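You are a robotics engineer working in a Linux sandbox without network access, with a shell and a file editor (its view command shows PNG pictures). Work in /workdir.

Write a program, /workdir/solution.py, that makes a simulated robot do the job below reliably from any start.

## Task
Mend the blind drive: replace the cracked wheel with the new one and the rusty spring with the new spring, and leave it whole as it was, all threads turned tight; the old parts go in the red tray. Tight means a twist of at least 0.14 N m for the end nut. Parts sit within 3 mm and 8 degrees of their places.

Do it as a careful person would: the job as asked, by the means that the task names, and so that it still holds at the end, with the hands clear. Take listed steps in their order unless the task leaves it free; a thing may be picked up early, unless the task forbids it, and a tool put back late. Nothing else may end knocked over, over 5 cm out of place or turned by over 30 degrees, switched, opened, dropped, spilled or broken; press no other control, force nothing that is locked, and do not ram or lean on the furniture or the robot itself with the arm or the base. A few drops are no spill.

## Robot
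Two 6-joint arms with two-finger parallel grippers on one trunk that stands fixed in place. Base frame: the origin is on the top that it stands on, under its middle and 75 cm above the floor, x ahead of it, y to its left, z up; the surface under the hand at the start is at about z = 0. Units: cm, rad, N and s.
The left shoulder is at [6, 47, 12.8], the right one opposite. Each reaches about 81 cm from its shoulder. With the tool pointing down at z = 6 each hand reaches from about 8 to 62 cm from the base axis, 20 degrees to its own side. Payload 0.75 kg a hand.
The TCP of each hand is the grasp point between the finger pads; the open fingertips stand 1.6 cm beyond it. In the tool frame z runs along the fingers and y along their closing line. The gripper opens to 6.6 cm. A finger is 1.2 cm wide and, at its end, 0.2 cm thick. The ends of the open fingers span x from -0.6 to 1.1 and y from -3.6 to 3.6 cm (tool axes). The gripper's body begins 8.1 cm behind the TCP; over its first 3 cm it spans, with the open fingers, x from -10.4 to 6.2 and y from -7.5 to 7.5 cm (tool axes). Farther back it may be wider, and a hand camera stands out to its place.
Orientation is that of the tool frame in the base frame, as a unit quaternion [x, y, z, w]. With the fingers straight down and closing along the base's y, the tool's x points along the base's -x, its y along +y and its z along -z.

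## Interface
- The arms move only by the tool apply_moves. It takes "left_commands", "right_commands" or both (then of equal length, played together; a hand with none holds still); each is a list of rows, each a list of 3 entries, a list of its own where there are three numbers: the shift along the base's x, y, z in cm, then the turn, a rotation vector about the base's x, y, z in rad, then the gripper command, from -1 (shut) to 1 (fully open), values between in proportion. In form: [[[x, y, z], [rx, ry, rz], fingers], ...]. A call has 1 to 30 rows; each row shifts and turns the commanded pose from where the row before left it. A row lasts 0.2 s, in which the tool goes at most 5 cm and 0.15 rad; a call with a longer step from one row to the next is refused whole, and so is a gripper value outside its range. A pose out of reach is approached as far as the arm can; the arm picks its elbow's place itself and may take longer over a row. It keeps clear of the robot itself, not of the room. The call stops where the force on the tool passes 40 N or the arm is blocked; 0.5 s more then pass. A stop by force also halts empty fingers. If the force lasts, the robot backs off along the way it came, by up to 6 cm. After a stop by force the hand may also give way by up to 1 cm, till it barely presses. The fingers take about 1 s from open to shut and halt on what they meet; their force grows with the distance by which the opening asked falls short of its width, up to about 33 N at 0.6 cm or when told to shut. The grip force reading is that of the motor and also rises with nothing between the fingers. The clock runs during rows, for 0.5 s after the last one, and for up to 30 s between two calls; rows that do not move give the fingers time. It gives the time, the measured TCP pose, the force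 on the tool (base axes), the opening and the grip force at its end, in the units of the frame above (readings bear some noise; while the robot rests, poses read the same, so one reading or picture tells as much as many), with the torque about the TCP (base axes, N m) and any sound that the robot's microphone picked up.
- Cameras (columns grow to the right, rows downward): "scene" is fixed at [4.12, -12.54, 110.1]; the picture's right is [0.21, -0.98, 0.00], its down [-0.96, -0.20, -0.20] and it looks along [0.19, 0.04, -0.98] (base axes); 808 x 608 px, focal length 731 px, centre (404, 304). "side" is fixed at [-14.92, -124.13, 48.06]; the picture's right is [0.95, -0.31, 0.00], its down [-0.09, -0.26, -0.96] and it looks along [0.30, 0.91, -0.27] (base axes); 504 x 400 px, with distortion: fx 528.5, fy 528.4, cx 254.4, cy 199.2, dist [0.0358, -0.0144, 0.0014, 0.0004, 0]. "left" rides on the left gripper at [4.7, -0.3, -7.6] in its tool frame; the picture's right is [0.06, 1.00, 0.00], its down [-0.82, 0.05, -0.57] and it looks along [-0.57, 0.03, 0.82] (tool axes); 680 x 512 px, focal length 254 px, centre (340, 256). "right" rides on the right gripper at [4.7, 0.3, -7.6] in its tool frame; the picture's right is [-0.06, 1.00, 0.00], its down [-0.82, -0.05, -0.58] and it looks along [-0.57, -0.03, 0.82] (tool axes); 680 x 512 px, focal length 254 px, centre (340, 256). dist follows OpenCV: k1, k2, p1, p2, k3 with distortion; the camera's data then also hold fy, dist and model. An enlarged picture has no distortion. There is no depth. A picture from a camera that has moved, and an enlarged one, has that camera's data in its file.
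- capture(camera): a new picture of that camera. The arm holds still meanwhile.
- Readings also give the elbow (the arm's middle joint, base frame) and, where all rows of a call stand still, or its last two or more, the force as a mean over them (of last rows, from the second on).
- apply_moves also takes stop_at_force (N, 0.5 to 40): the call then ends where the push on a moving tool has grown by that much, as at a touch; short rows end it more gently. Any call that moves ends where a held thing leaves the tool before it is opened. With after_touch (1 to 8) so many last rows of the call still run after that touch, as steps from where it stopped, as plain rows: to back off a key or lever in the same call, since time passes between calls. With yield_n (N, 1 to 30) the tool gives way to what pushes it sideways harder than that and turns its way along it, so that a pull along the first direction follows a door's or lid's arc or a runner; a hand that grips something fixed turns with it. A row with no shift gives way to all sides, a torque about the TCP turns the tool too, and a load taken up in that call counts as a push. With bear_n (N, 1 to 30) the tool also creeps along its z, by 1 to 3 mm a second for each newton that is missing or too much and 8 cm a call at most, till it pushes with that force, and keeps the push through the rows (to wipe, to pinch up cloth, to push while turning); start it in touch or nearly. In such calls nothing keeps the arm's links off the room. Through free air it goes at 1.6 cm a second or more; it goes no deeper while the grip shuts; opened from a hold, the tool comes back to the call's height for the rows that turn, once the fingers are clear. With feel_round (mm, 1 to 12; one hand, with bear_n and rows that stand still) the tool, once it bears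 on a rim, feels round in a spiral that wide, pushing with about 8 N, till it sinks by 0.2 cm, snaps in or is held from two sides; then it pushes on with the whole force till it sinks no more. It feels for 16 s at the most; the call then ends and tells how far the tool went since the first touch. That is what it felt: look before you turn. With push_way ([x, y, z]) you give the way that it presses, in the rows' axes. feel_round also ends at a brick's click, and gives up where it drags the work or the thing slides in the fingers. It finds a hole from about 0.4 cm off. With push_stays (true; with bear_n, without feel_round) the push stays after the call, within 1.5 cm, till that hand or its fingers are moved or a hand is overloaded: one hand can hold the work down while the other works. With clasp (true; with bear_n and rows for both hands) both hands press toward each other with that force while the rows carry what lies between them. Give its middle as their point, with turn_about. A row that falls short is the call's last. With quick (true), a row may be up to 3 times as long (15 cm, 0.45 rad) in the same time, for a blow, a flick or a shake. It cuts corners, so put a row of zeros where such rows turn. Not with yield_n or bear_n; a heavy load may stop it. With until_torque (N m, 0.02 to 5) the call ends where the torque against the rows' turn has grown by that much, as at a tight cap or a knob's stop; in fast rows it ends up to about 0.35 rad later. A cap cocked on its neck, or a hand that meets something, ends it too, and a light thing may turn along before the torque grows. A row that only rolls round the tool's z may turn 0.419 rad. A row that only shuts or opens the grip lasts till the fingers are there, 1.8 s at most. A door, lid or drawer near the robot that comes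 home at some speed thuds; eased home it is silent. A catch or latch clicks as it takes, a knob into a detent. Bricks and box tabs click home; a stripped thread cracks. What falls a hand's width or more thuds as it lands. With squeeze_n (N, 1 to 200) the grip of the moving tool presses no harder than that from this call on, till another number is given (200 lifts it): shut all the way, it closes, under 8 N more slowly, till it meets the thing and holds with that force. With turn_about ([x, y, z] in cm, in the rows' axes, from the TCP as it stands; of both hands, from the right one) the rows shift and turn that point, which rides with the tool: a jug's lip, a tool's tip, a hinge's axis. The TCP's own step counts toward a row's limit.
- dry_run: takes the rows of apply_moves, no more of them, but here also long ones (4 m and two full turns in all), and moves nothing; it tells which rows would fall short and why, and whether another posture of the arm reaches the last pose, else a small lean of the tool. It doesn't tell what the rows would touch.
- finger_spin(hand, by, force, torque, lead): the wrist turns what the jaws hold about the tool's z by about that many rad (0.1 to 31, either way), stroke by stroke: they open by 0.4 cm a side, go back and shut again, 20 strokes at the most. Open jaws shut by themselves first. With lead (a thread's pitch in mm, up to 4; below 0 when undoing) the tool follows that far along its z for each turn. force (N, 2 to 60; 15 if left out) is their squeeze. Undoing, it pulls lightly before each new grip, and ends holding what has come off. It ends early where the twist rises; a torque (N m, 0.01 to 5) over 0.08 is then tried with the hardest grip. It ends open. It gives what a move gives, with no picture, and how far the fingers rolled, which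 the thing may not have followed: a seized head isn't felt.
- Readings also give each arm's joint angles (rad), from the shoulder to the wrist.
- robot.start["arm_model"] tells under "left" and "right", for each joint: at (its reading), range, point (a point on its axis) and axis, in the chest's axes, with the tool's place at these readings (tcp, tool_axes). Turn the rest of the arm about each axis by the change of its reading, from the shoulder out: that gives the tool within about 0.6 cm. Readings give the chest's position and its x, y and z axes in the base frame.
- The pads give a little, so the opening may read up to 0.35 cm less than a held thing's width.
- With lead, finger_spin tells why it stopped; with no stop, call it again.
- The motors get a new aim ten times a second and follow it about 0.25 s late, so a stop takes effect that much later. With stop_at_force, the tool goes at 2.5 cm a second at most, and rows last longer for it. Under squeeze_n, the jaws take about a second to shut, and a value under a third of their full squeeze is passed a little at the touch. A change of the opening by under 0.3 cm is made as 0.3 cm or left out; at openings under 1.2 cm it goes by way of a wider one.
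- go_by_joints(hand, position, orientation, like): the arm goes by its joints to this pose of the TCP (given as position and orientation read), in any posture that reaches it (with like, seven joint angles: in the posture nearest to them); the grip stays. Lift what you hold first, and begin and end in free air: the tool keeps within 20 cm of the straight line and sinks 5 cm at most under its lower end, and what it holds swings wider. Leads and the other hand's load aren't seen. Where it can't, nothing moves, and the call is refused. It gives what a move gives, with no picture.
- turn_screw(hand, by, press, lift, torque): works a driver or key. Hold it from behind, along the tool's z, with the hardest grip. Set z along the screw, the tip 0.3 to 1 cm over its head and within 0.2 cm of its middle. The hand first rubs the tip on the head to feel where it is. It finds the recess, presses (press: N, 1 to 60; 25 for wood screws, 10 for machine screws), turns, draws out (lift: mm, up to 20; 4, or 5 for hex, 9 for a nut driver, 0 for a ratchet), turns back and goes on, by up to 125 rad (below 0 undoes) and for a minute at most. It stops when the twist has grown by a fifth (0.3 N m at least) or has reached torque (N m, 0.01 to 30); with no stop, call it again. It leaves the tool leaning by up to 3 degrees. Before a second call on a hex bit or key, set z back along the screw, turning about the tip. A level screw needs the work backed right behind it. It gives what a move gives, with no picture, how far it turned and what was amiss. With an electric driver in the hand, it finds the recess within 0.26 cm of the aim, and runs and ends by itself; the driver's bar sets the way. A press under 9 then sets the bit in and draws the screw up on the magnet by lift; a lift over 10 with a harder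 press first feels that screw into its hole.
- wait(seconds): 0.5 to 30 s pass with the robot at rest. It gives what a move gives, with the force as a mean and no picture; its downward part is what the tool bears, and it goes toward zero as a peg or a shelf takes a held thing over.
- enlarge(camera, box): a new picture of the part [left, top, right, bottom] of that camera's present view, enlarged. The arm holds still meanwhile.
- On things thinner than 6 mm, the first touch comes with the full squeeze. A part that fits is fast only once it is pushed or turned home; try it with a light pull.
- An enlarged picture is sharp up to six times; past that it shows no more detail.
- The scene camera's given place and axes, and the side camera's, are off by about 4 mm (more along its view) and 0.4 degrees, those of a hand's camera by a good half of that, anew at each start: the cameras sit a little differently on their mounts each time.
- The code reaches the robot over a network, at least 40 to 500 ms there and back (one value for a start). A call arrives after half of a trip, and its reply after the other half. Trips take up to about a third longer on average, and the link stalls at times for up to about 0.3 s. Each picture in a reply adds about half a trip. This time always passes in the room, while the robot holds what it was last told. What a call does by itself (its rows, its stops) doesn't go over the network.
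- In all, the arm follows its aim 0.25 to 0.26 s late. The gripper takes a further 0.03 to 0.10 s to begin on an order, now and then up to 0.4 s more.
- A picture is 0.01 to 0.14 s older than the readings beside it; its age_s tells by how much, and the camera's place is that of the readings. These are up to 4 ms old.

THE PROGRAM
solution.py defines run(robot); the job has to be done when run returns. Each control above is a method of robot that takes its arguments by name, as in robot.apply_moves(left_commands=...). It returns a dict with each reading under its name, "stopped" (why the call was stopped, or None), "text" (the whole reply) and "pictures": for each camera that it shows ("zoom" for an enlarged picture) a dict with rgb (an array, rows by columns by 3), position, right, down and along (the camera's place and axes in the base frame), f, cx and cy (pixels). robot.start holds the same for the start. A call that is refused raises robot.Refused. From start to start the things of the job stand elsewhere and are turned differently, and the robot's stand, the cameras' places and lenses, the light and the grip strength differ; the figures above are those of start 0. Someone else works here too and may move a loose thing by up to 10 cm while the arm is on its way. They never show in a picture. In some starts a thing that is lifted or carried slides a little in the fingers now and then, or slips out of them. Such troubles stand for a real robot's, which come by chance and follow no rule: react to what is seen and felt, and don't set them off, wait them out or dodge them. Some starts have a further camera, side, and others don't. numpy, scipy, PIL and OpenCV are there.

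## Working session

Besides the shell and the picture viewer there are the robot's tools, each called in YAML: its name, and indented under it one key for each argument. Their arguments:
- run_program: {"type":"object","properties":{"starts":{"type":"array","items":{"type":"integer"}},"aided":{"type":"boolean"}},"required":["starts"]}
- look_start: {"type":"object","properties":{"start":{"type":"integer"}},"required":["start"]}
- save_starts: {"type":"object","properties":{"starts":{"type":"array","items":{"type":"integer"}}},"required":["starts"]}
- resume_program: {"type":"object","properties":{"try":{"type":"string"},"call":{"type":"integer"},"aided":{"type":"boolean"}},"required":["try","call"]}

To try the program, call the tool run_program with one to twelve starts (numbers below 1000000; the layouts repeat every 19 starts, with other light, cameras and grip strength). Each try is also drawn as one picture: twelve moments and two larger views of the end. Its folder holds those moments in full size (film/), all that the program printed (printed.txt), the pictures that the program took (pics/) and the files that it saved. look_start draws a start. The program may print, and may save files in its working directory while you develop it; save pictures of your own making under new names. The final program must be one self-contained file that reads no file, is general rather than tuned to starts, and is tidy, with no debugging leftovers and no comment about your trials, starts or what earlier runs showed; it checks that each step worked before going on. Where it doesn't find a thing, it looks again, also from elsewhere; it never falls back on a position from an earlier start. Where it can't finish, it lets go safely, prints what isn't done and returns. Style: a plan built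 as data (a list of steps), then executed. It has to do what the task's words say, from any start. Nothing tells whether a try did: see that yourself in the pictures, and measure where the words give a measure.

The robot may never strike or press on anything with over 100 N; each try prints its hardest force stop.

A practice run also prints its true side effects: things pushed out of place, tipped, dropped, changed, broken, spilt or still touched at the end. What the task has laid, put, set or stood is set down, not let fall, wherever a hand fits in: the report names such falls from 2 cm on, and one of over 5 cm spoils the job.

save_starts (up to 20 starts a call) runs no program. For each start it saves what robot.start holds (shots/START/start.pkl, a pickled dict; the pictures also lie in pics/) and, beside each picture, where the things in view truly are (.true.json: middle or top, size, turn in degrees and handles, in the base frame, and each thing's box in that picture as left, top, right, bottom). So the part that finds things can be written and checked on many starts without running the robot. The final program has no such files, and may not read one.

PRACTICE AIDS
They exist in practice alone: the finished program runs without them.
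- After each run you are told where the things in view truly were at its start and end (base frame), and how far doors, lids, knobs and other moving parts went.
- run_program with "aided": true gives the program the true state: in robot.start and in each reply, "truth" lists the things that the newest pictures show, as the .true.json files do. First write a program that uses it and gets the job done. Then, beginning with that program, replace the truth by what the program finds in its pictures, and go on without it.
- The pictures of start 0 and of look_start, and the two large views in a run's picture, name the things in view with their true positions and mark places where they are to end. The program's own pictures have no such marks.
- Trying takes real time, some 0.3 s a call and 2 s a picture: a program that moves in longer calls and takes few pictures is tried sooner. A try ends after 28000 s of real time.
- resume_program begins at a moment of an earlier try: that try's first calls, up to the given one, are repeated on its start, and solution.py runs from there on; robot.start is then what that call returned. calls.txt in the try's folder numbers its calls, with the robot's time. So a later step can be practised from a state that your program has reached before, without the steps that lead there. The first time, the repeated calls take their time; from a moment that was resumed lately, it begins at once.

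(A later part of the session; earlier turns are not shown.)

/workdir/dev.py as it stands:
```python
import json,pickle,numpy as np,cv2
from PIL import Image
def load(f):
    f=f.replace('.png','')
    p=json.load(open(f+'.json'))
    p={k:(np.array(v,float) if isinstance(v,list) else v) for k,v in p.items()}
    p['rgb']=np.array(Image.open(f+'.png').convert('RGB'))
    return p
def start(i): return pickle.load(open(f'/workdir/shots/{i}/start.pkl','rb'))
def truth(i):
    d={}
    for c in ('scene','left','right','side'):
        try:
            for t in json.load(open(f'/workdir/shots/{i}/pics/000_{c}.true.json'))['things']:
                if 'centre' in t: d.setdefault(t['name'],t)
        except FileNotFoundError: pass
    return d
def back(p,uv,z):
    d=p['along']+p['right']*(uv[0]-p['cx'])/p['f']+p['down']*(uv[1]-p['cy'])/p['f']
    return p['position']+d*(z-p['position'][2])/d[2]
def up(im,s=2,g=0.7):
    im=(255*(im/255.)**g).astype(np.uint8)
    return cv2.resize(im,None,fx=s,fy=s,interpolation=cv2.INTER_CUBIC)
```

```bash
cd /workdir && cat src/f_bench.py
```

```text
# ---------------------------------------------------------------- what is where

CELL = 0.4
AREA = grid(np.arange(6, 50, CELL), np.arange(-48, 52, CELL))      # the part of the table that the arms work on
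LOOKOUTS = [(28, 0.3), (28, 1.0), (44, 1.0), (44, 0.45)]           # distance from the shoulder, angle inward
SLOPES = arc(0.22, 0, count=6)[:, :3]                               # tilts of a part that rests on the mat's edge
LEANS = (0, 0.15, -0.15, 0.3, -0.3, 0.5, -0.5)
LEAN_GAIN = 6                       # how much farther a leaning hand reaches with ease


@dataclass(eq=False)
class Part:
    name: str
    shape: Shape
    warm: bool                      # brown or yellow, rather than grey or white
    place: str = 'unknown'          # or: pin, likely pin, hand, table, tray
    pose: np.ndarray = None         # in the frame of the block, of the hand, or else of the base
    offered: bool = False           # it was offered to the pin since it was last gripped
    tight: bool = False

    def reached(self, goal):
        return {'table': self.place in ('table', 'tray'), 'tray': self.place == 'tray', 'tight': self.tight,
                'pin': self.place == 'pin' and self.pose[2, 3] < self.shape.landing + 0.35}[goal]

    def looks_right(self, picture, fit, support):
        if fit.support < support:
            return False
        colours, seen = picture.colours(apply(fit.pose, self.shape.skin(picture.eye(fit.pose))))
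        red, _, blue = colours[seen].sum(0)
        return seen.any() and (red > 1.08 * blue) == self.warm


def tray_in(picture, yaw):
    """The pose, turned within a right angle of yaw, at which the tray covers the most red; None if too little."""
    colours, seen = picture.colours(AREA + [0, 0, MAT + TRAY_RIM - 0.4])
    votes = np.where(colours[..., 0] > 1.35 * colours[..., 1:].max(-1), 1, -1).astype(np.float32) * seen
    around, most, best = grid(*[np.arange(-21, 22) * CELL] * 2), 0.3, None
    for turn in yaw + np.arange(-30, 30) * np.pi / 60:
        stencil = np.clip((TRAY_HALF - abs(around @ rot([0, 0, turn]))[..., :2]).min(-1) / CELL + 0.5, 0, 1)
        shares = cv2.filter2D(votes, -1, stencil / stencil.sum(), borderType=cv2.BORDER_CONSTANT)
        if shares.max() > most:
            most, best = shares.max(), shift(*AREA.reshape(-1, 3)[shares.argmax(), :2], MAT) @ spin(turn)
    return best


def room_in(picture):
    """For each cell of the area, how far the plain ground reaches round it, and how far the green mat."""
    colours, seen = picture.colours(AREA + [0, 0, MAT])
    tone = cv2.GaussianBlur(np.log(colours + 15), (0, 0), 0.6)
    plain = cv2.morphologyEx(tone, cv2.MORPH_GRADIENT, np.ones((3, 3))).max(-1) < 0.2
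    green = tone @ [-1, 2, -1] > 0.2
    return [cv2.distanceTransform(cells.astype(np.uint8), cv2.DIST_L2, 5) * CELL
            for cells in (seen & plain, green)]


def tiles(spacing):
    places = grid(np.arange(6 + spacing / 2, 48, spacing), np.arange(spacing / 2 - 46, 50, spacing))
    return [shift(x, y, MAT) for x, y, _ in places.reshape(-1, 3)]


class Bench:
    """What is known of the things on the table, and the looks that keep it up to date."""

    def __init__(self, robot):
        self.robot = robot
        self.arms = [Arm(robot, side) for side in ('left', 'right')]
        self.calibration = Calibration(self.arms)
        self.introduced = set()                     # the arms that have seen the block where it now stands
        self.active = set(self.arms)                # the arms that are not at home
        self.tray, self.tray_known = spin(np.pi / 2), False
        self.misses = []                            # parts, each with a place where a hand did not find it
        self.bad_spots = []                         # places where a part could not be set down
        self.parts = {name: Part(name, shape, warm, *(('pin', shift(z=shape.seat)) if fitted else ()))
                      for name, shape, warm, fitted in PARTS}

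    @property
    def block(self):
        return self.calibration.block

    def at(self, *places):
        return [part for part in self.parts.values() if part.place in places]

    def nearest_arm(self, frame):
        return max(self.arms, key=lambda arm: arm.spare(frame[:3, 3] + WRIST))

    def pin_tubes(self):
        """The solids on the pin's axis, in the block's frame."""
        return [tube for part in self.at('pin', 'likely pin') for tube in part.shape.tubes_at(part.pose[2, 3])]

    def in_tray(self, places):
        return (abs(apply(inv(self.tray), places)[..., :2]) < TRAY_HALF).all(-1)

    def obstacles(self, skip):
        loose = [apply(part.pose, part.shape.rims()) for part in self.at('table', 'tray') if part is not skip]
        return np.vstack([TRUNK_POINTS, apply(self.block, BLOCK_POINTS), apply(self.tray, TRAY_POINTS), *loose])

    def hand_for(self, arm, part, frame):
        """The hand pose for a part at frame that is in range and clear of things, with little roll or lean."""
        grasps = [inv(part.pose)] if part is arm.load else [part.shape.grasp(lean) for lean in LEANS]
        obstacles, boxes = self.obstacles(part), gripper_boxes(part.shape.width + 1.4)

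        def merit(hand):
            points = apply(inv(hand), obstacles)
            clear = min(norm(points - np.clip(points, *box), axis=1).min() for box in boxes)
            roll = step_between(arm.facing(apply(hand, -WRIST)), hand)[5]
            return (min(clear, 2) + 4 * min(arm.spare(apply(hand, -WRIST)), 0)
                    - 0.3 * abs(roll) - 8 * lean_of(inv(frame) @ hand))

        return max((frame @ spin(step * np.pi / 6) @ grasp for step in range(12) for grasp in grasps), key=merit)

    # ------------------------------------------------------------ taking turns

    def send_home(self, but=None):
        for arm in self.arms:
            if arm in self.active and arm is not but:
                arm.travel(arm.facing(arm.polar(22, 0.15, 21)))
                self.active.remove(arm)

    def call_up(self, arm):
        """Give an arm the table to itself."""
        self.send_home(but=arm)
        self.active.add(arm)

    def use(self, arm):
        """Call up an arm and see that it is calibrated on the block."""
        if self.block is None:
            self.find_block()
        self.call_up(arm)
        if arm not in self.introduced:
            arm.travel(arm.raised(arm.facing(self.block[:3, 3]), 19.6, 3))
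            turns = [flip + turn for flip in (0, np.pi) for turn in (-0.1, -0.05, 0, 0.05, 0.1)]
            guesses = [shift(z=z) @ self.block @ spin(turn) for turn in turns for z in (-1, 0, 1)]
            self.take_bearings(arm, arm.look(), guesses, 5)
            self.see_block(arm)
            self.introduced.add(arm)

    # ------------------------------------------------------------ searching the whole area

    def scene(self, points=None):
        """A picture from the scene camera, enlarged to just show the points if any are given."""
        if points is None:
            return Picture.of(self.robot.capture(camera='scene')['pictures']['scene'])
        whole = Picture.of(self.robot.start['pictures']['scene'])
        box = enlarged_box(apply(inv(whole.camera), points), whole.focal, whole.centre, whole.size)
        return Picture.of(self.robot.enlarge(camera='scene', box=box)['pictures']['zoom'])

    def viewpoints(self):
        """The scene camera, then each hand's at its lookouts; with each, the regions that it shows well."""
        self.send_home()
        yield self.scene, [corners((9, low, 0), (45, high, 3)) for low, high in ((-2, 46), (-42, 6))]
        for arm, (distance, angle) in product(self.arms, LOOKOUTS):
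            self.call_up(arm)
            arm.travel(arm.facing(arm.polar(distance, angle, 22)))
            yield arm.look_past_load, [arm.polar(distance, angle) + corners((-12, -12, 0), (12, 12, 3))]

    def find_block(self):
        for look, _ in self.viewpoints():
            picture = look()
            spacing = np.clip(0.16 * picture.camera[2, 3], 6, 14)
            guesses = [tile @ spin(step * np.pi / 24) for tile in tiles(spacing) for step in range(48)]
            fits = picture.search(block_outline(self.pin_tubes()), guesses, 0.6 * spacing, (2, 2, 1, .05, .05, .1), 20)
            if fits and fits[0].support > 0.7 and fits[0].count > 200:
                self.calibration.block = shift(z=MAT - fits[0].pose[2, 3]) @ upright(fits[0].pose)
                self.calibration.doubt_block(1, 0.05)
                return
        raise Trouble('the block is nowhere to be seen')

    def find_tray(self):
        for look, _ in self.viewpoints():
            if self.note_tray(look()):
                return
        raise Trouble('the tray is nowhere to be seen')

    def note_tray(self, picture):
        tray = tray_in(picture, rotvec(self.tray[:3, :3])[2])
        self.tray_known = tray is not None
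        if self.tray_known:
            for part in self.at('tray'):
                part.pose = tray @ inv(self.tray) @ part.pose
            self.tray = tray
        return self.tray_known

    def sightings(self, picture, part):
        """Poses at which a picture may show a part: within reach, and where no other thing is known to be."""
        known = [apply(other.pose, other.shape.rims(0.2)) for other in self.at('table', 'tray')]
        picture = picture.without(*known, *[apply(self.block, body) for body in BLOCK_BODIES])
        fits = picture.coarser(16, AREA.mean((0, 1))).search(part.shape.outline(), tiles(5), 3,
                                                             (1, 1, 0.3, 0.15, 0.15, 0.001), 30)
        poses = []
        for fit in fits:
            place = fit.pose[:3, 3]
            if (fit.count > 70 and part.looks_right(picture, fit, 0.45)
                    and self.nearest_arm(fit.pose).spare(place + WRIST + [0, 0, 6]) > -LEAN_GAIN
                    and sum(missed is part and norm(at - place) < 2 for missed, at in self.misses) < 2
                    and all(norm(other[:3, 3] - place) > 2 for other in poses)):
                poses.append(upright(fit.pose))
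        return poses[:4]

    def find_part(self, part):
        """Search for a part. A sighting counts only if an enlarged picture bears it out."""
        for look, regions in self.viewpoints():
            for frame in (frame for region in regions for frame in self.sightings(look(region), part)):
                if self.measure(look(apply(frame, part.shape.rims(1))), part, [frame], SLOPES, 0.8) is not None:
                    part.place, part.pose = 'table', frame
                    return
        raise Trouble(f'the {part.name} is nowhere to be seen')

    def free_spot(self, part, holder, taker):
        """A plain place, well away from all else, where one arm can put a part and it or the other can take it."""
        places, radius = AREA + [0, 0, MAT], part.shape.radius
        clear = cKDTree(self.obstacles(part)[:, :2]).query(AREA[..., :2])[0] - radius
        from_pin = norm(places - self.block[:3, 3], axis=-1)
        spare = {arm: arm.spare(places + WRIST + [0, 0, 6]) for arm in self.arms}
        allowed = ((clear > 2) & (from_pin > 9) & (spare[holder] > 0) & (spare[taker] > 1 - LEAN_GAIN)
                   & (AREA[..., 0] < 38) & (abs(AREA[..., 1]) < 38) & ~self.in_tray(places))
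        for spot in self.bad_spots:
            allowed &= norm(places - spot, axis=-1) > 4
        in_the_way = sum(np.clip(spare[arm] + 8, 0, 4) for arm in self.arms if arm not in (holder, taker))
        merit = (np.minimum(clear, 5) + np.minimum(spare[holder], 2) + np.minimum(spare[taker], 2)
                 - 0.7 * in_the_way - 0.1 * from_pin)
        for wanted, hindrance in ((2.0, 3), (1.0, np.inf)):
            room, mat = room_in(self.scene().without(*[body for arm in self.arms for body in arm.bodies()]))
            fits = allowed & (room > radius + wanted) & (in_the_way < hindrance)
            if fits.any():
                return places[fits][(merit + np.minimum(room, 5) + 0.8 * np.minimum(mat, 6))[fits].argmax()]
            self.send_home()
        raise Trouble(f'there is no room for the {part.name}')

    # ------------------------------------------------------------ close looks

    def take_bearings(self, arm, picture, guesses, reach):
        """Fit the block in a hand's picture and correct the calibration by it."""
        fit = arm.past_load(picture).lock(block_outline(self.pin_tubes()), guesses, reach,
                                          (2, 2, 2, 0.1, 0.1, 0.1), (11, 40))
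        if fit.support < 0.5 or fit.count < 100:
            self.calibration.block, self.introduced = None, set()
            raise Trouble('the block is not where it was')
        if abs(step_between(self.block, fit.pose)[5]) > np.pi / 2:
            self.calibration.block = self.block @ spin(np.pi)
        self.calibration.update(arm, fit)

    def see_block(self, arm):
        """Take bearings from an enlarged picture of the block, which also shows any held part."""
        points = [apply(self.block, body) for body in BLOCK_BODIES]
        held = [apply(arm.hand @ arm.load.pose, arm.load.shape.rims(0.4))] if arm.load else []
        picture = arm.look(np.vstack(points + held))
        self.take_bearings(arm, picture, [self.block @ spin(turn) for turn in (-0.05, 0, 0.05)], 1.5)
        picture.camera = arm.camera
        return picture

    def see_guard(self, arm):
        """Tells whether the chain guard lies in its place."""
        picture = arm.look_past_load(apply(self.block, BLOCK_BODIES[1])).coarser(40, self.block[:3, 3])
        fit = picture.fit(guard_outline, self.block, (5, 4, 3, 2), (0.05, 0.05, 0.03, 0.003, 0.003, 0.003))
        return fit.support > 0.6

    @staticmethod
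    def measure(picture, part, frames, tilts, reach, others=(), give=0.08):
        """The pose of a part that lies within reach of one of the frames, or None.

        Its tilt is theirs, give or take so much, unless one of the further tilts fits clearly better.
        """
        shape = part.shape
        turns, turn = (np.arange(8) * np.pi / 40, 0.3) if shape.lobed else ([0], 0.001)

        def best_fit(tilts, give):
            guesses = [frame @ pose(rot(tilt)) @ spin(angle) for frame, tilt, angle in product(frames, tilts, turns)]
            return picture.lock(shape.outline(others), guesses, reach, (0.5, 0.5, 0.5, give, give, turn), (25, 55))

        fit = best_fit([np.zeros(3)], 0.01 if shape.coiled else give)
        if len(tilts) and not shape.coiled:
            tilted = best_fit(tilts, 0.08)
            fit = tilted if tilted.count > 1.15 * fit.count else fit
        return fit.pose if fit.count > 30 and part.looks_right(picture, fit, 0.48) else None

    def see_on_pin(self, arm, part, rises=(0,)):
        """Look at the block and measure a part on top of its stack. Tells whether the part is there."""
        self.calibration.doubt_block(0.15, 0.01)
        picture, height = self.see_block(arm), part.pose[2, 3]
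        others = [(radius, low - height, high - height, bore) for radius, low, high, bore in BARE_PIN]
        frames = [self.block @ shift(z=rise) @ upright(part.pose) for rise in rises]
        seen = self.measure(picture, part, frames, [], 0.3, others)
        if seen is None or norm((inv(self.block) @ seen)[:2, 3]) > 0.4:
            part.place = 'likely pin'
            return False
        part.place, part.pose = 'pin', inv(self.block) @ seen
        return True

    def see_in_hand(self, arm):
        """Look at the block and measure how the held part sits in the fingers."""
        part, picture = arm.load, self.see_block(arm)
        if part.shape.coiled:
            return
        closing_line = inv(part.pose)[:3, 1]
        seen = self.measure(picture, part, [arm.hand @ shift(z=slide) @ part.pose for slide in (0, 0.5)],
                            [-0.2 * closing_line, 0.2 * closing_line], 0.6)
        if seen is None:
            raise Trouble('it is not seen in the fingers')
        part.pose = inv(arm.hand) @ seen

    def inspect(self, arm, part):
        """Measure a loose part from just above it. Tells whether it is there."""
        self.use(arm)
        arm.asked = FULL_OPENING
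        arm.travel(arm.raised(self.hand_for(arm, part, upright(part.pose)), 7.0))
        picture = arm.look(apply(part.pose, part.shape.rims(2.5)))
        seen = self.measure(picture, part, [upright(part.pose)], SLOPES, 2.5, give=0.015)
        if seen is None:
            part.place = 'unknown'
            self.misses.append((part, part.pose[:3, 3]))
            return False
        part.place = 'tray' if self.in_tray(seen[:3, 3]) else 'table'
        part.pose = seen if tilt_of(seen) > 0.09 else upright(seen)
        return True
```

```bash
cd /workdir && cat src/g_work.py src/h_plan.py
```

```text
# ---------------------------------------------------------------- handling the parts

LIGHT_SQUEEZE, SQUEEZE, FULL_SQUEEZE = 6, 20, 200      # N
PITCH = 0.125
STROKE = 5.6
LEAD = PITCH * STROKE / (2 * np.pi)
FIRM_TWIST, LEAST_TWIST = 0.36, 0.29        # N m as read, with the wrist's own friction
TRAY_SLOTS = {SPRING: 3.3, WHEEL: -2.3}
SIDE_STEPS = [np.zeros(2), *arc(0.09, 0, sweep=4 * np.pi, count=5)[:, :2]]


class Fitter(Bench):
    def carry_out(self, part, goal):
        """Get a part from wherever it is to a goal, taking stock and going on after each trouble."""
        troubles, shaken = 0, False
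        for _ in range(40):
            try:
                if shaken:
                    self.recover()
                    shaken = False
                if part.reached(goal):
                    return
                if troubles == 8:
                    break
                self.advance(part, goal)
            except (Trouble, self.robot.Refused) as trouble:
                print(f'{part.name}: {trouble}')
                troubles, shaken = min(troubles + 1, 8), True
        raise Trouble(f'gave up on the {part.name}')

    def advance(self, part, goal):
        """Do the next thing that brings a part nearer to its goal."""
        if self.block is None:
            return self.find_block()
        if not self.tray_known:
            return self.find_tray()
        if part.place == 'unknown':
            return self.find_part(part)
        at_pin = self.nearest_arm(self.block)
        if part.place == 'likely pin':
            return self.check_pin(at_pin, part)
        if part.place == 'pin':
            return self.fasten(at_pin, part) if goal == 'tight' else self.take_off_pin(at_pin, part)
        holder = next((arm for arm in self.arms if arm.load is part), None)
        last = {'table': holder, 'tray': self.nearest_arm(self.tray)}.get(goal, at_pin)
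        if holder is None:
            reaches = last.spare(part.pose[:3, 3] + WRIST + [0, 0, 6]) > -LEAN_GAIN
            return self.pick_up(last if reaches else self.nearest_arm(part.pose), part)
        self.use(holder)
        if holder is last and goal == 'tray':
            return self.put_in_tray(holder)
        if holder is last and goal != 'table' and not part.offered and lean_of(part.pose) < 0.25:
            return self.put_on_pin(holder)
        self.bad_spots.append(self.free_spot(part, holder, last))
        self.set_down(holder, shift(*self.bad_spots[-1]))
        self.bad_spots.pop()

    def recover(self):
        """Take stock of what the hands hold, and raise them."""
        for arm in self.active:
            if arm.load:
                arm.set_fingers(0)
            if arm.load and not self.holds(arm, arm.load):
                over_pin = self.block is not None and norm((arm.hand - self.block)[:2, 3]) < 2
                self.release(arm, 'likely pin' if over_pin else 'unknown', shift(z=arm.load.shape.landing))
            elif not arm.load:
                arm.set_fingers(np.clip(arm.opening + 1.2, 3, FULL_OPENING))
            if arm.hand[2, 3] < CRUISE - 0.5:
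                arm.move(arm.raised(arm.hand, CRUISE), pace=1, free=False)

    def stand_back(self):
        """Set down anything still held, and take both hands home."""
        for part in self.at('hand'):
            self.carry_out(part, 'table')
        self.recover()
        self.send_home()

    # ------------------------------------------------------------ gripping and letting go

    @staticmethod
    def holds(arm, part):
        return abs(arm.opening - part.shape.width) < 0.35

    def check_hold(self, arm):
        if not self.holds(arm, arm.load):
            raise Trouble('it is not in the fingers')

    def grip(self, arm, part, hand, heights, squeeze=SQUEEZE, rise=0.0):
        """Come down round a part, go back up by any rise, and shut the fingers on it."""
        arm.asked = part.shape.width + 1.4
        arm.approach(hand, heights)
        if rise:
            arm.move(shift(z=heights[-1] + rise) @ hand, pace=0.3)
        arm.set_fingers(0, squeeze_n=squeeze)
        if not self.holds(arm, part):
            raise Trouble('the fingers missed it')

    @staticmethod
    def take_up(arm, part, where):
        """Count a gripped part as held; the fingers have centred it."""
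        part.place, part.pose, part.offered, arm.load = 'hand', inv(arm.hand) @ where, False, part
        part.pose[1, 3] = 0

    @staticmethod
    def release(arm, place, where):
        part, arm.load = arm.load, None
        part.place, part.pose = place, where
        arm.set_fingers(part.shape.width + 1.3)

    # ------------------------------------------------------------ table and tray

    def pick_up(self, arm, part):
        if not self.inspect(arm, part):
            raise Trouble('it is not where it was')
        above = part.shape.height - part.shape.tip + 0.7
        self.grip(arm, part, self.hand_for(arm, part, part.pose), (above, 0.9, 0.3, 0))
        self.take_up(arm, part, part.pose)
        arm.move(shift(z=4) @ arm.hand, pace=1.5)
        self.check_hold(arm)

    def set_down(self, arm, frame):
        part = arm.load
        hand = self.hand_for(arm, part, frame)
        arm.travel(shift(z=4.5) @ hand)
        arm.move(shift(z=1) @ hand, pace=0.8)
        self.check_hold(arm)
        if not arm.touch_down(shift(z=0.1) @ hand, MAT + 0.6):
            raise Trouble('it met no ground')
        self.release(arm, 'table', arm.hand @ part.pose)
        arm.move(shift(z=part.shape.height - part.shape.tip + 1) @ arm.hand, pace=1)
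        if not self.inspect(arm, part):
            raise Trouble('it is not where it was set down')

    def put_in_tray(self, arm):
        arm.travel(arm.raised(arm.facing(self.tray[:3, 3]) @ shift(x=-2), CRUISE + 4.5))
        self.check_hold(arm)
        if not self.note_tray(arm.look_past_load()):
            raise Trouble('the tray is not where it was')
        self.set_down(arm, self.tray @ shift(TRAY_SLOTS[arm.load.shape], 0, TRAY_FLOOR))

    # ------------------------------------------------------------ the pin

    def over_pin(self, arm, height, roll=0.0):
        return arm.facing(self.block[:3, 3] + [0, 0, height], roll)

    def look_down_pin(self, arm, part, roll, rises=(0,)):
        """Stand over the pin with open fingers and measure the part on top of the stack, if it is there."""
        self.use(arm)
        arm.asked = FULL_OPENING
        arm.travel(self.over_pin(arm, PIN_TOP + FINGER_END + 1.6, roll))
        return self.see_on_pin(arm, part, rises)

    def check_pin(self, arm, part):
        """Look, if need be from two sides, whether a part is on the pin."""
        roll = arm.joints[5]
        if not (self.look_down_pin(arm, part, roll)
                or self.look_down_pin(arm, part, roll - np.copysign(1.6, roll), (-0.7, -0.35, 0, 0.4, 0.8, 1.2))):
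            part.place = 'unknown'
            raise Trouble('it is not on the pin')

    def on_block(self, arm):
        """The held part's pose in the block's frame."""
        return inv(self.block) @ arm.hand @ arm.load.pose

    def on_axis(self, arm, height, aside=(0, 0)):
        """The hand pose that has the held part on the pin's axis at a height, turned as it is now."""
        return self.block @ pose(upright(self.on_block(arm))[:3, :3], (*aside, height)) @ inv(arm.load.pose)

    def slide_to(self, arm, height, stage, aside=(0, 0)):
        """Slide the held part along the pin in stages of about so many cm. Tells whether nothing held it up."""
        start = self.on_block(arm)[2, 3]
        for level in np.linspace(start, height, int(abs(height - start) / stage) + 2)[1:]:
            arm.move(self.on_axis(arm, level, aside), pace=max(0.4 * stage, 0.4), free=False)
            self.check_hold(arm)
            if self.on_block(arm)[2, 3] > level + (0.35 if arm.upthrust > 5 else 0.7):
                return False
        return True

    def lower_to_seat(self, arm):
        """Slide the held part down till it rests on its seat, and let go. Where it catches, try a little aside."""
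        shape = arm.load.shape
        for number, aside in enumerate(SIDE_STEPS):
            if number:
                arm.move(self.on_axis(arm, self.on_block(arm)[2, 3] + 0.4, aside), pace=0.4, free=False)
            if self.slide_to(arm, shape.landing - 1, 0.42, aside):
                raise Trouble('it met no seat')
            height = self.on_block(arm)[2, 3]
            if height < shape.landing + shape.slack:
                arm.ease()
                self.release(arm, 'likely pin', self.on_block(arm))
                return arm.move(arm.raised(arm.hand, MAT + PIN_TOP + FINGER_END + 1), pace=1.5)
            if height > (PIN_TOP + PIN_STEP) / 2 and shape is not NUT:
                break
        raise Trouble('it caught on the pin')

    def lift_wheel(self, arm, wheel, height):
        """Raise a wheel out of the chain guard. If the guard comes too, put both back.

        They cling when pressed together, so a rising hand grips the wheel lightly and lifts it slowly.
        """
        self.grip(arm, wheel, self.over_pin(arm, height + WHEEL.hold), (2.2, 1, 0.3, -0.15), LIGHT_SQUEEZE, rise=0.3)
        self.take_up(arm, wheel, self.block @ shift(z=height))
        arm.move(self.on_axis(arm, height + 0.7), pace=0.04, free=False)
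        arm.set_fingers(0, squeeze_n=SQUEEZE)
        self.slide_to(arm, WHEEL.seat + 4, 2)
        if not self.see_guard(arm):
            self.lower_to_seat(arm)
            raise Trouble('the chain guard comes up with it')

    def take_off_pin(self, arm, part):
        if part.shape is NUT:
            self.unscrew(arm, part)
        else:
            if not self.look_down_pin(arm, part, 0):
                raise Trouble('it is not seen on the pin')
            height = max(part.shape.seat, part.pose[2, 3] - 0.15)
            if part.shape is WHEEL:
                self.lift_wheel(arm, part, height)
            else:
                self.grip(arm, part, self.over_pin(arm, height + part.shape.hold), (2.2, 1, 0.3, 0))
                self.take_up(arm, part, self.block @ shift(z=height))
        self.slide_to(arm, CRUISE - MAT - part.shape.hold, 2)
        self.calibration.doubt_block(0.15, 0.01)
        self.see_in_hand(arm)

    def put_on_pin(self, arm):
        part = arm.load
        part.offered = True
        arm.travel(self.hand_for(arm, part, self.block @ shift(z=CRUISE - MAT - part.shape.hold)))
        self.check_hold(arm)
        self.see_in_hand(arm)
        for height in (1.3, 0.7):
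            arm.move(self.on_axis(arm, PIN_TOP + height), pace=0.8)
        self.see_in_hand(arm)
        arm.approach(self.on_axis(arm, PIN_TOP), (0.5, 0.3, 0.2))
        self.lower_to_seat(arm)

    # ------------------------------------------------------------ the nut

    def grip_nut(self, arm, nut, roll, first):
        """Centre the hand on the pin with the wrist rolled this far, and shut it on the nut."""
        if first:
            seen = self.look_down_pin(arm, nut, roll, NUT.seat - nut.pose[2, 3] + NUT.run * np.array([0, 0.5, 1]))
        else:
            arm.set_fingers(NUT.width + 1.4)
            arm.roll(roll - arm.joints[5])
            seen = self.see_on_pin(arm, nut)
        if not seen:
            raise Trouble('it is not seen on the pin')
        hand = self.over_pin(arm, nut.pose[2, 3] + NUT.hold + 0.05, roll)
        self.grip(arm, nut, hand, (1.6, 0.7, 0.2, 0) if first else (0,), FULL_SQUEEZE)

    def unscrew(self, arm, nut):
        """Turn the nut stroke by stroke till it follows a light pull."""
        for stroke in range(12):
            self.grip_nut(arm, nut, -STROKE / 2, stroke == 0)
            arm.move(shift(z=0.06) @ arm.hand, free=False)
            if stroke == 0:
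                arm.roll(0.6, turn_a_row=0.06)
            arm.roll(STROKE / 2 - arm.joints[5], LEAD)
            nut.pose = shift(z=LEAD) @ nut.pose
            if nut.pose[2, 3] > NUT.landing - 0.24:
                low = arm.hand
                arm.move(shift(z=0.3) @ low, free=False)
                rise = arm.hand[2, 3] - low[2, 3]
                if rise > 0.14:
                    return self.take_up(arm, nut, shift(z=rise) @ self.block @ nut.pose)
                arm.move(shift(z=-0.03) @ low, free=False)
        raise Trouble('it does not come off its thread')

    def fasten(self, arm, nut):
        """Run the nut down stroke by stroke till its twist rises at its seat, and tighten it."""
        for stroke in range(14):
            self.grip_nut(arm, nut, STROKE / 2, stroke == 0)
            arm.move(shift(z=-0.08) @ arm.hand, free=False)
            pace = 0.08 if nut.pose[2, 3] < NUT.seat + 0.2 else 0.25
            stopped = arm.roll(-STROKE / 2 - arm.joints[5], -LEAD, pace, until_torque=0.08)
            nut.pose = shift(z=LEAD * (arm.joints[5] / STROKE - 0.5)) @ nut.pose
            if stopped and nut.pose[2, 3] < NUT.seat + 0.25 and self.tighten(arm, nut):
                nut.tight = True
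                return self.recover()
        raise Trouble('it does not run down its thread')

    def tighten(self, arm, nut):
        """Turn the nut on in small steps till it bears a firm twist. Tells whether it is tight."""
        self.grip_nut(arm, nut, 0.5, False)
        twists = []
        while len(twists) < 40 and max(twists, default=0) < FIRM_TWIST:
            arm.roll(-0.022)
            twists.append(-arm.twist)
        arm.ease()
        return max(twists) > LEAST_TWIST
# ---------------------------------------------------------------- the job

PLAN = [
    ('end nut', 'table', 'undo the end nut and lay it aside'),
    ('brass collar', 'table', 'lay the brass collar aside'),
    ('tube adapter', 'table', 'lay the tube adapter aside'),
    ('rusty spring', 'tray', 'put the rusty spring in the tray'),
    ('cracked wheel', 'tray', 'put the cracked wheel in the tray'),
    ('new wheel', 'pin', 'fit the new wheel'),
    ('new spring', 'pin', 'fit the new spring'),
    ('tube adapter', 'pin', 'put the tube adapter back'),
    ('brass collar', 'pin', 'put the brass collar back'),
    ('end nut', 'pin', 'put the end nut back'),
    ('end nut', 'tight', 'turn the end nut tight'),
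]


def run(robot):
    fitter = Fitter(robot)
    for number, (name, goal, _) in enumerate(PLAN):
        try:
            fitter.carry_out(fitter.parts[name], goal)
        except Trouble as trouble:
            print(f"{trouble}. Not done: {'; '.join(words for _, _, words in PLAN[number:])}.")
            break
    else:
        print('The blind drive is mended.')
    try:
        fitter.stand_back()
    except (Trouble, robot.Refused) as trouble:
        print(f'The hands are not clear: {trouble}.')
```

```bash
cd /workdir && cat devkit.py lib.py build.py ed.py show.py; ls; ls tries | tail -30
```

```text
import pickle,os,time
np.set_printoptions(suppress=True,linewidth=200,precision=2)
def things(x):
    if isinstance(x,dict):
        if 'name' in x and 'centre' in x: yield x
        else:
            for v in x.values(): yield from things(v)
    elif isinstance(x,(list,tuple)):
        for v in x: yield from things(v)
class Recorder:
    def __init__(s,robot,first=0):
        s.robot,s.start,s.Refused,s.n,s.log,s.t=robot,robot.start,robot.Refused,first,[],0
    def __getattr__(s,name):
        if name.startswith('__') or name=='robot': raise AttributeError(name)
        def call(**k):
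            r=getattr(s.robot,name)(**k); s.n+=1; s.t=r.get('time_s',s.t); s.last=r if 'stopped' in r and 'left_opening' in r else getattr(s,'last',None)
            s.log.append((s.n,name,k,{a:b for a,b in r.items() if a!='pictures'}))
            with open('log.pkl','ab') as f: pickle.dump(s.log[-1],f)
            if r.get('truth') and name in('capture','enlarge'): trace('      truth',' | '.join('%s %s y%.0f t%.0f'%(t['name'].split()[-1] if t['name'][0] not in 'nr' else t['name'][0]+t['name'].split()[-1],np.round(t['centre'],1).tolist(),t['yaw'],t['tilt']) for t in {t['name']:t for t in things(r['truth'])}.values() if t['name'].split()[-1] in('block','guard','wheel','spring','adapter','collar','nut')))
            if r.get('stopped'): trace('   STOP',r['stopped'])
            return r
        return call
    def __reduce__(s): return (dict,())
DEV=dict(views=0,robot=None,quiet=False)
def say(*a):
    r=DEV['robot']; print('[%d %.0fs]'%(r.n,r.t),*a,file=open('said.txt','a'))
def trace(*a):
    with open('trace.txt','a') as f: print('[%d]'%DEV['robot'].n,*a,file=f)
def keep(tag,pic,**more):
    DEV['views']+=1
    pickle.dump(dict(tag=tag,jpg=cv2.imencode('.png',pic.rgb)[1],focal=pic.focal,centre=pic.centre,camera=pic.camera,open=cv2.imencode('.png',pic.open)[1],call=DEV['robot'].n,**more),open('v%03d.pkl'%DEV['views'],'wb'))
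class _P(pickle.Pickler):
    def reducer_override(s,o):
        if isinstance(o,type) and globals().get(o.__name__) is o and o.__module__ not in('builtins','numpy') and not o.__module__.startswith(('scipy','itertools')): return (eval,('CLASSES[%r]'%o.__name__,))
        if isinstance(o,Shape): return (eval,('CLASSES[%r]'%[k for k in('WHEEL','SPRING','ADAPTER','COLLAR','NUT') if globals()[k] is o][0],))
        return NotImplemented
def save(fitter):
    _P(open('s%d.pkl'%fitter.robot.n,'wb')).dump(dict(F=fitter,scene=fitter.robot.start['pictures']['scene']))
def restore(path,robot=None):
    import builtins; builtins.CLASSES=globals(); S=pickle.load(open(path,'rb'))
    if robot is None: return S
    F=S['F']; F.robot=DEV['robot']=Recorder(robot,int(path.split('/s')[-1][:-4])); F.robot.start=dict(robot.start,pictures=dict(scene=S['scene']))
    for a in F.arms: a.robot=F.robot
    return F
MM=np.array([10,10,10,57.3,57.3,57.3])
def hook(cls,name):
    def deco(f):
        old=getattr(cls,name); setattr(cls,name,lambda s,*a,**k:f(old,s,*a,**k)); return f
    return deco
@hook(Arm,'move')
def _(old,a,*g,**k):
    try: old(a,*g,**k)
    finally: trace(a.side[0],'move',g[-1][:3,3],'' if k.get('free',True) else 'touch','miss',(gap(a.hand,g[-1])*MM).round(1),'F',np.array(a.robot.last[a.side+'_wrist_force']).round(),'open',a.opening)
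@hook(Arm,'roll')
def _(old,a,angle,*g,**k):
    h=a.hand; r=old(a,angle,*g,**k); trace(a.side[0],'roll %.2f'%angle,'to %.3f'%a.joints[5],'went',(gap(a.hand,h)*10)[:3].round(1),'twist %.3f'%a.twist,'F',np.array(a.robot.last[a.side+'_wrist_force']).round(),'open',a.opening,r); return r
@hook(Arm,'set_fingers')
def _(old,a,*g,**k):
    old(a,*g,**k); trace(a.side[0],'fingers',g,a.opening)
@hook(Picture,'lock')
def _(old,p,outline,guesses,*a):
    f=old(p,outline,guesses,*a)
    if DEV['robot'] is not None and outline is not finger_outline:
        import sys; who=sys._getframe(2); who=who.f_back if who.f_code.co_name=='best_fit' else who; part=who.f_locals.get('part'); tag=(part.name+' '+who.f_back.f_code.co_name) if part else 'block'
        g=min(guesses,key=lambda g:norm(step_between(g,f.pose)*[1,1,1,9,9,9]))
        trace('   see',tag,'%.2f %d'%(f.support,f.count),'at',f.pose[:3,3],'tilt',np.degrees(f.pose[:2,2]).round(1),'off',(gap(f.pose@shift(z=0 if part else 10),g@shift(z=0 if part else 10))*MM).round(1))
        keep(tag,p,pose=f.pose,guesses=guesses,edges=outline(p.eye(f.pose)),support=f.support)
    return f
@hook(Picture,'fit')
def _(old,p,outline,guess,*a):
    f=old(p,outline,guess,*a)
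    if outline is guard_outline and DEV['robot'] is not None:
        trace('   see guard %.2f %d'%(f.support,f.count),(gap(f.pose,guess)*MM).round(1)); keep('guard',p,pose=f.pose,edges=outline(None),support=f.support)
    return f
@hook(Fitter,'advance')
def _(old,F,part,goal):
    save(F); trace('=====',part.name,part.place,'->',goal); say(part.name,part.place,'->',goal); old(F,part,goal)
@hook(Bench,'note_tray')
def _(old,F,p):
    r=old(F,p); trace('   tray',r,F.tray[:3,3],np.degrees(rotvec(F.tray[:3,:3])[2]).round()); keep('tray',p,pose=F.tray,edges=np.c_[TRAY_POINTS,np.tile([1,0,0],(len(TRAY_POINTS),1))],support=r); return r
@hook(Bench,'free_spot')
def _(old,F,*a):
    r=old(F,*a); trace('   spot',r); return r
@hook(Bench,'__init__')
def _(old,F,robot):
    DEV['robot']=None; old(F,Recorder(robot)); DEV['robot']=F.robot
@hook(Fitter,'recover')
def _(old,F):
    trace('===== recover'); old(F)
import glob,pickle,json,sys
for _f in sorted(glob.glob('/workdir/src/[a-y]_*.py')): exec(compile(open(_f).read(),_f,'exec'),globals())
from dev import start,truth,load,up
from PIL import Image
np.set_printoptions(suppress=True,linewidth=200,precision=3)
def draw(pic,outline,T,sc=1,g=0.7,col=(0,255,0),im=None):
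    if im is None:
        im=(255*(pic.rgb/255.)**g).astype(np.uint8); im[...,2]=np.where(pic.open>0,im[...,2],np.minimum(im[...,2].astype(int)+50,255)); im=cv2.resize(im,None,fx=sc,fy=sc,interpolation=cv2.INTER_CUBIC)
    if outline is None: return im
    _,px,n=pic.trace(outline,T)
    if len(px)==0: return im
    o,s=pic.edges_across(px,n,2); ok=((abs(o)<1)&(s>1.5)).any(1)
    for u,k in zip(px,ok): cv2.circle(im,tuple(np.round(((u+.5)*sc-.5)*8).astype(int)),8,col if k else (255,0,0),-1,cv2.LINE_AA,3)
    return im
def sheet(ims,cols,out='/workdir/tmp/a.png',labels=None,scale=1):
    h=max(i.shape[0] for i in ims); w=max(i.shape[1] for i in ims); W=np.zeros((h*((len(ims)+cols-1)//cols),w*cols,3),np.uint8)
    for k,i in enumerate(ims):
        i=np.ascontiguousarray(i)
        if labels: cv2.putText(i,str(labels[k]),(4,18),0,.6,(255,255,0),1,cv2.LINE_AA)
        W[h*(k//cols):h*(k//cols)+i.shape[0],w*(k%cols):w*(k%cols)+i.shape[1]]=i
    if scale!=1: W=cv2.resize(W,None,fx=scale,fy=scale,interpolation=cv2.INTER_AREA)
    Image.fromarray(W).save(out)
def views(run):
    out=[]
    for f in sorted(glob.glob((run if run[0]=='/' else f'/workdir/runs/{run}')+'/v*.pkl')):
        d=pickle.load(open(f,'rb')); d['file']=f[-7:-4]
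        if 'jpg' in d: d['rgb']=cv2.imdecode(d['jpg'],1); d['pic']=Picture(d['rgb'],d['focal'],d['centre'],d['camera'],cv2.imdecode(d['open'],0))
        else: d['pic']=Picture(d['rgb'],d['focal'],d['centre'],d['camera']).without(*[apply(d['camera'],b) for b in d['blind']])
        out.append(d)
    return out
def g7(im): return (255*(im/255.)**.7).astype(np.uint8)

def tr(i,name): return [x for c in('scene','left','right','side') for x in json.load(open(f'/workdir/shots/{i}/pics/000_{c}.true.json'))['things'] if x['name']==name and 'centre' in x][0]
def trT(i,name):
    t=tr(i,name); return shift(*t['centre'][:2],t['foot_top_z'][0])@spin(np.radians(t['yaw']))
import sys,glob
fs=sys.argv[1:] or sorted(glob.glob('/workdir/src/[a-y]_*.py'))
src='\n\n'.join(open(f).read().rstrip('\n')+'\n' for f in fs)
open('/workdir/solution.py','w').write(src)
compile(src,'solution.py','exec')
def edit(p,*pairs):
    p='/workdir/'+p; s=open(p).read()
    for a,b in pairs:
        assert s.count(a)==1,(p,a,s.count(a))
        s=s.replace(a,b)
    open(p,'w').write(s)
def between(p,a,b,new):
    p='/workdir/'+p; s=open(p).read(); i=s.index(a); j=s.index(b,i) if b else len(s); open(p,'w').write(s[:i]+new+s[j:])
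# show.py run filter [cols scale] : views with their fitted outlines
import sys,re; from lib import *
V=[v for v in views(sys.argv[1]) if re.search(sys.argv[2],v['file']+' '+v['tag'])]
ims=[draw(v['pic'],lambda e:v['edges'],v['pose']) for v in V]
sheet(ims,int(sys.argv[3]) if len(sys.argv)>3 else 4,labels=['%s %s %.2f'%(v['file'],v['tag'],v['support']) for v in V],scale=float(sys.argv[4]) if len(sys.argv)>4 else .7); print(len(V))
arm.py
blk.py
build.py
dev.py
devkit.py
ed.py
ex1.py
ex10.py
ex2.py
ex3.py
ex4.py
ex5.py
ex6.py
ex7.py
ex8.py
ex9.py
fake.py
fake0.py
kin.py
lib.py
mont.py
old
pics
runs
shots
show.py
solution.py
src
start0
tmp
vis.pyls: cannot access 'tries': No such file or directory
```

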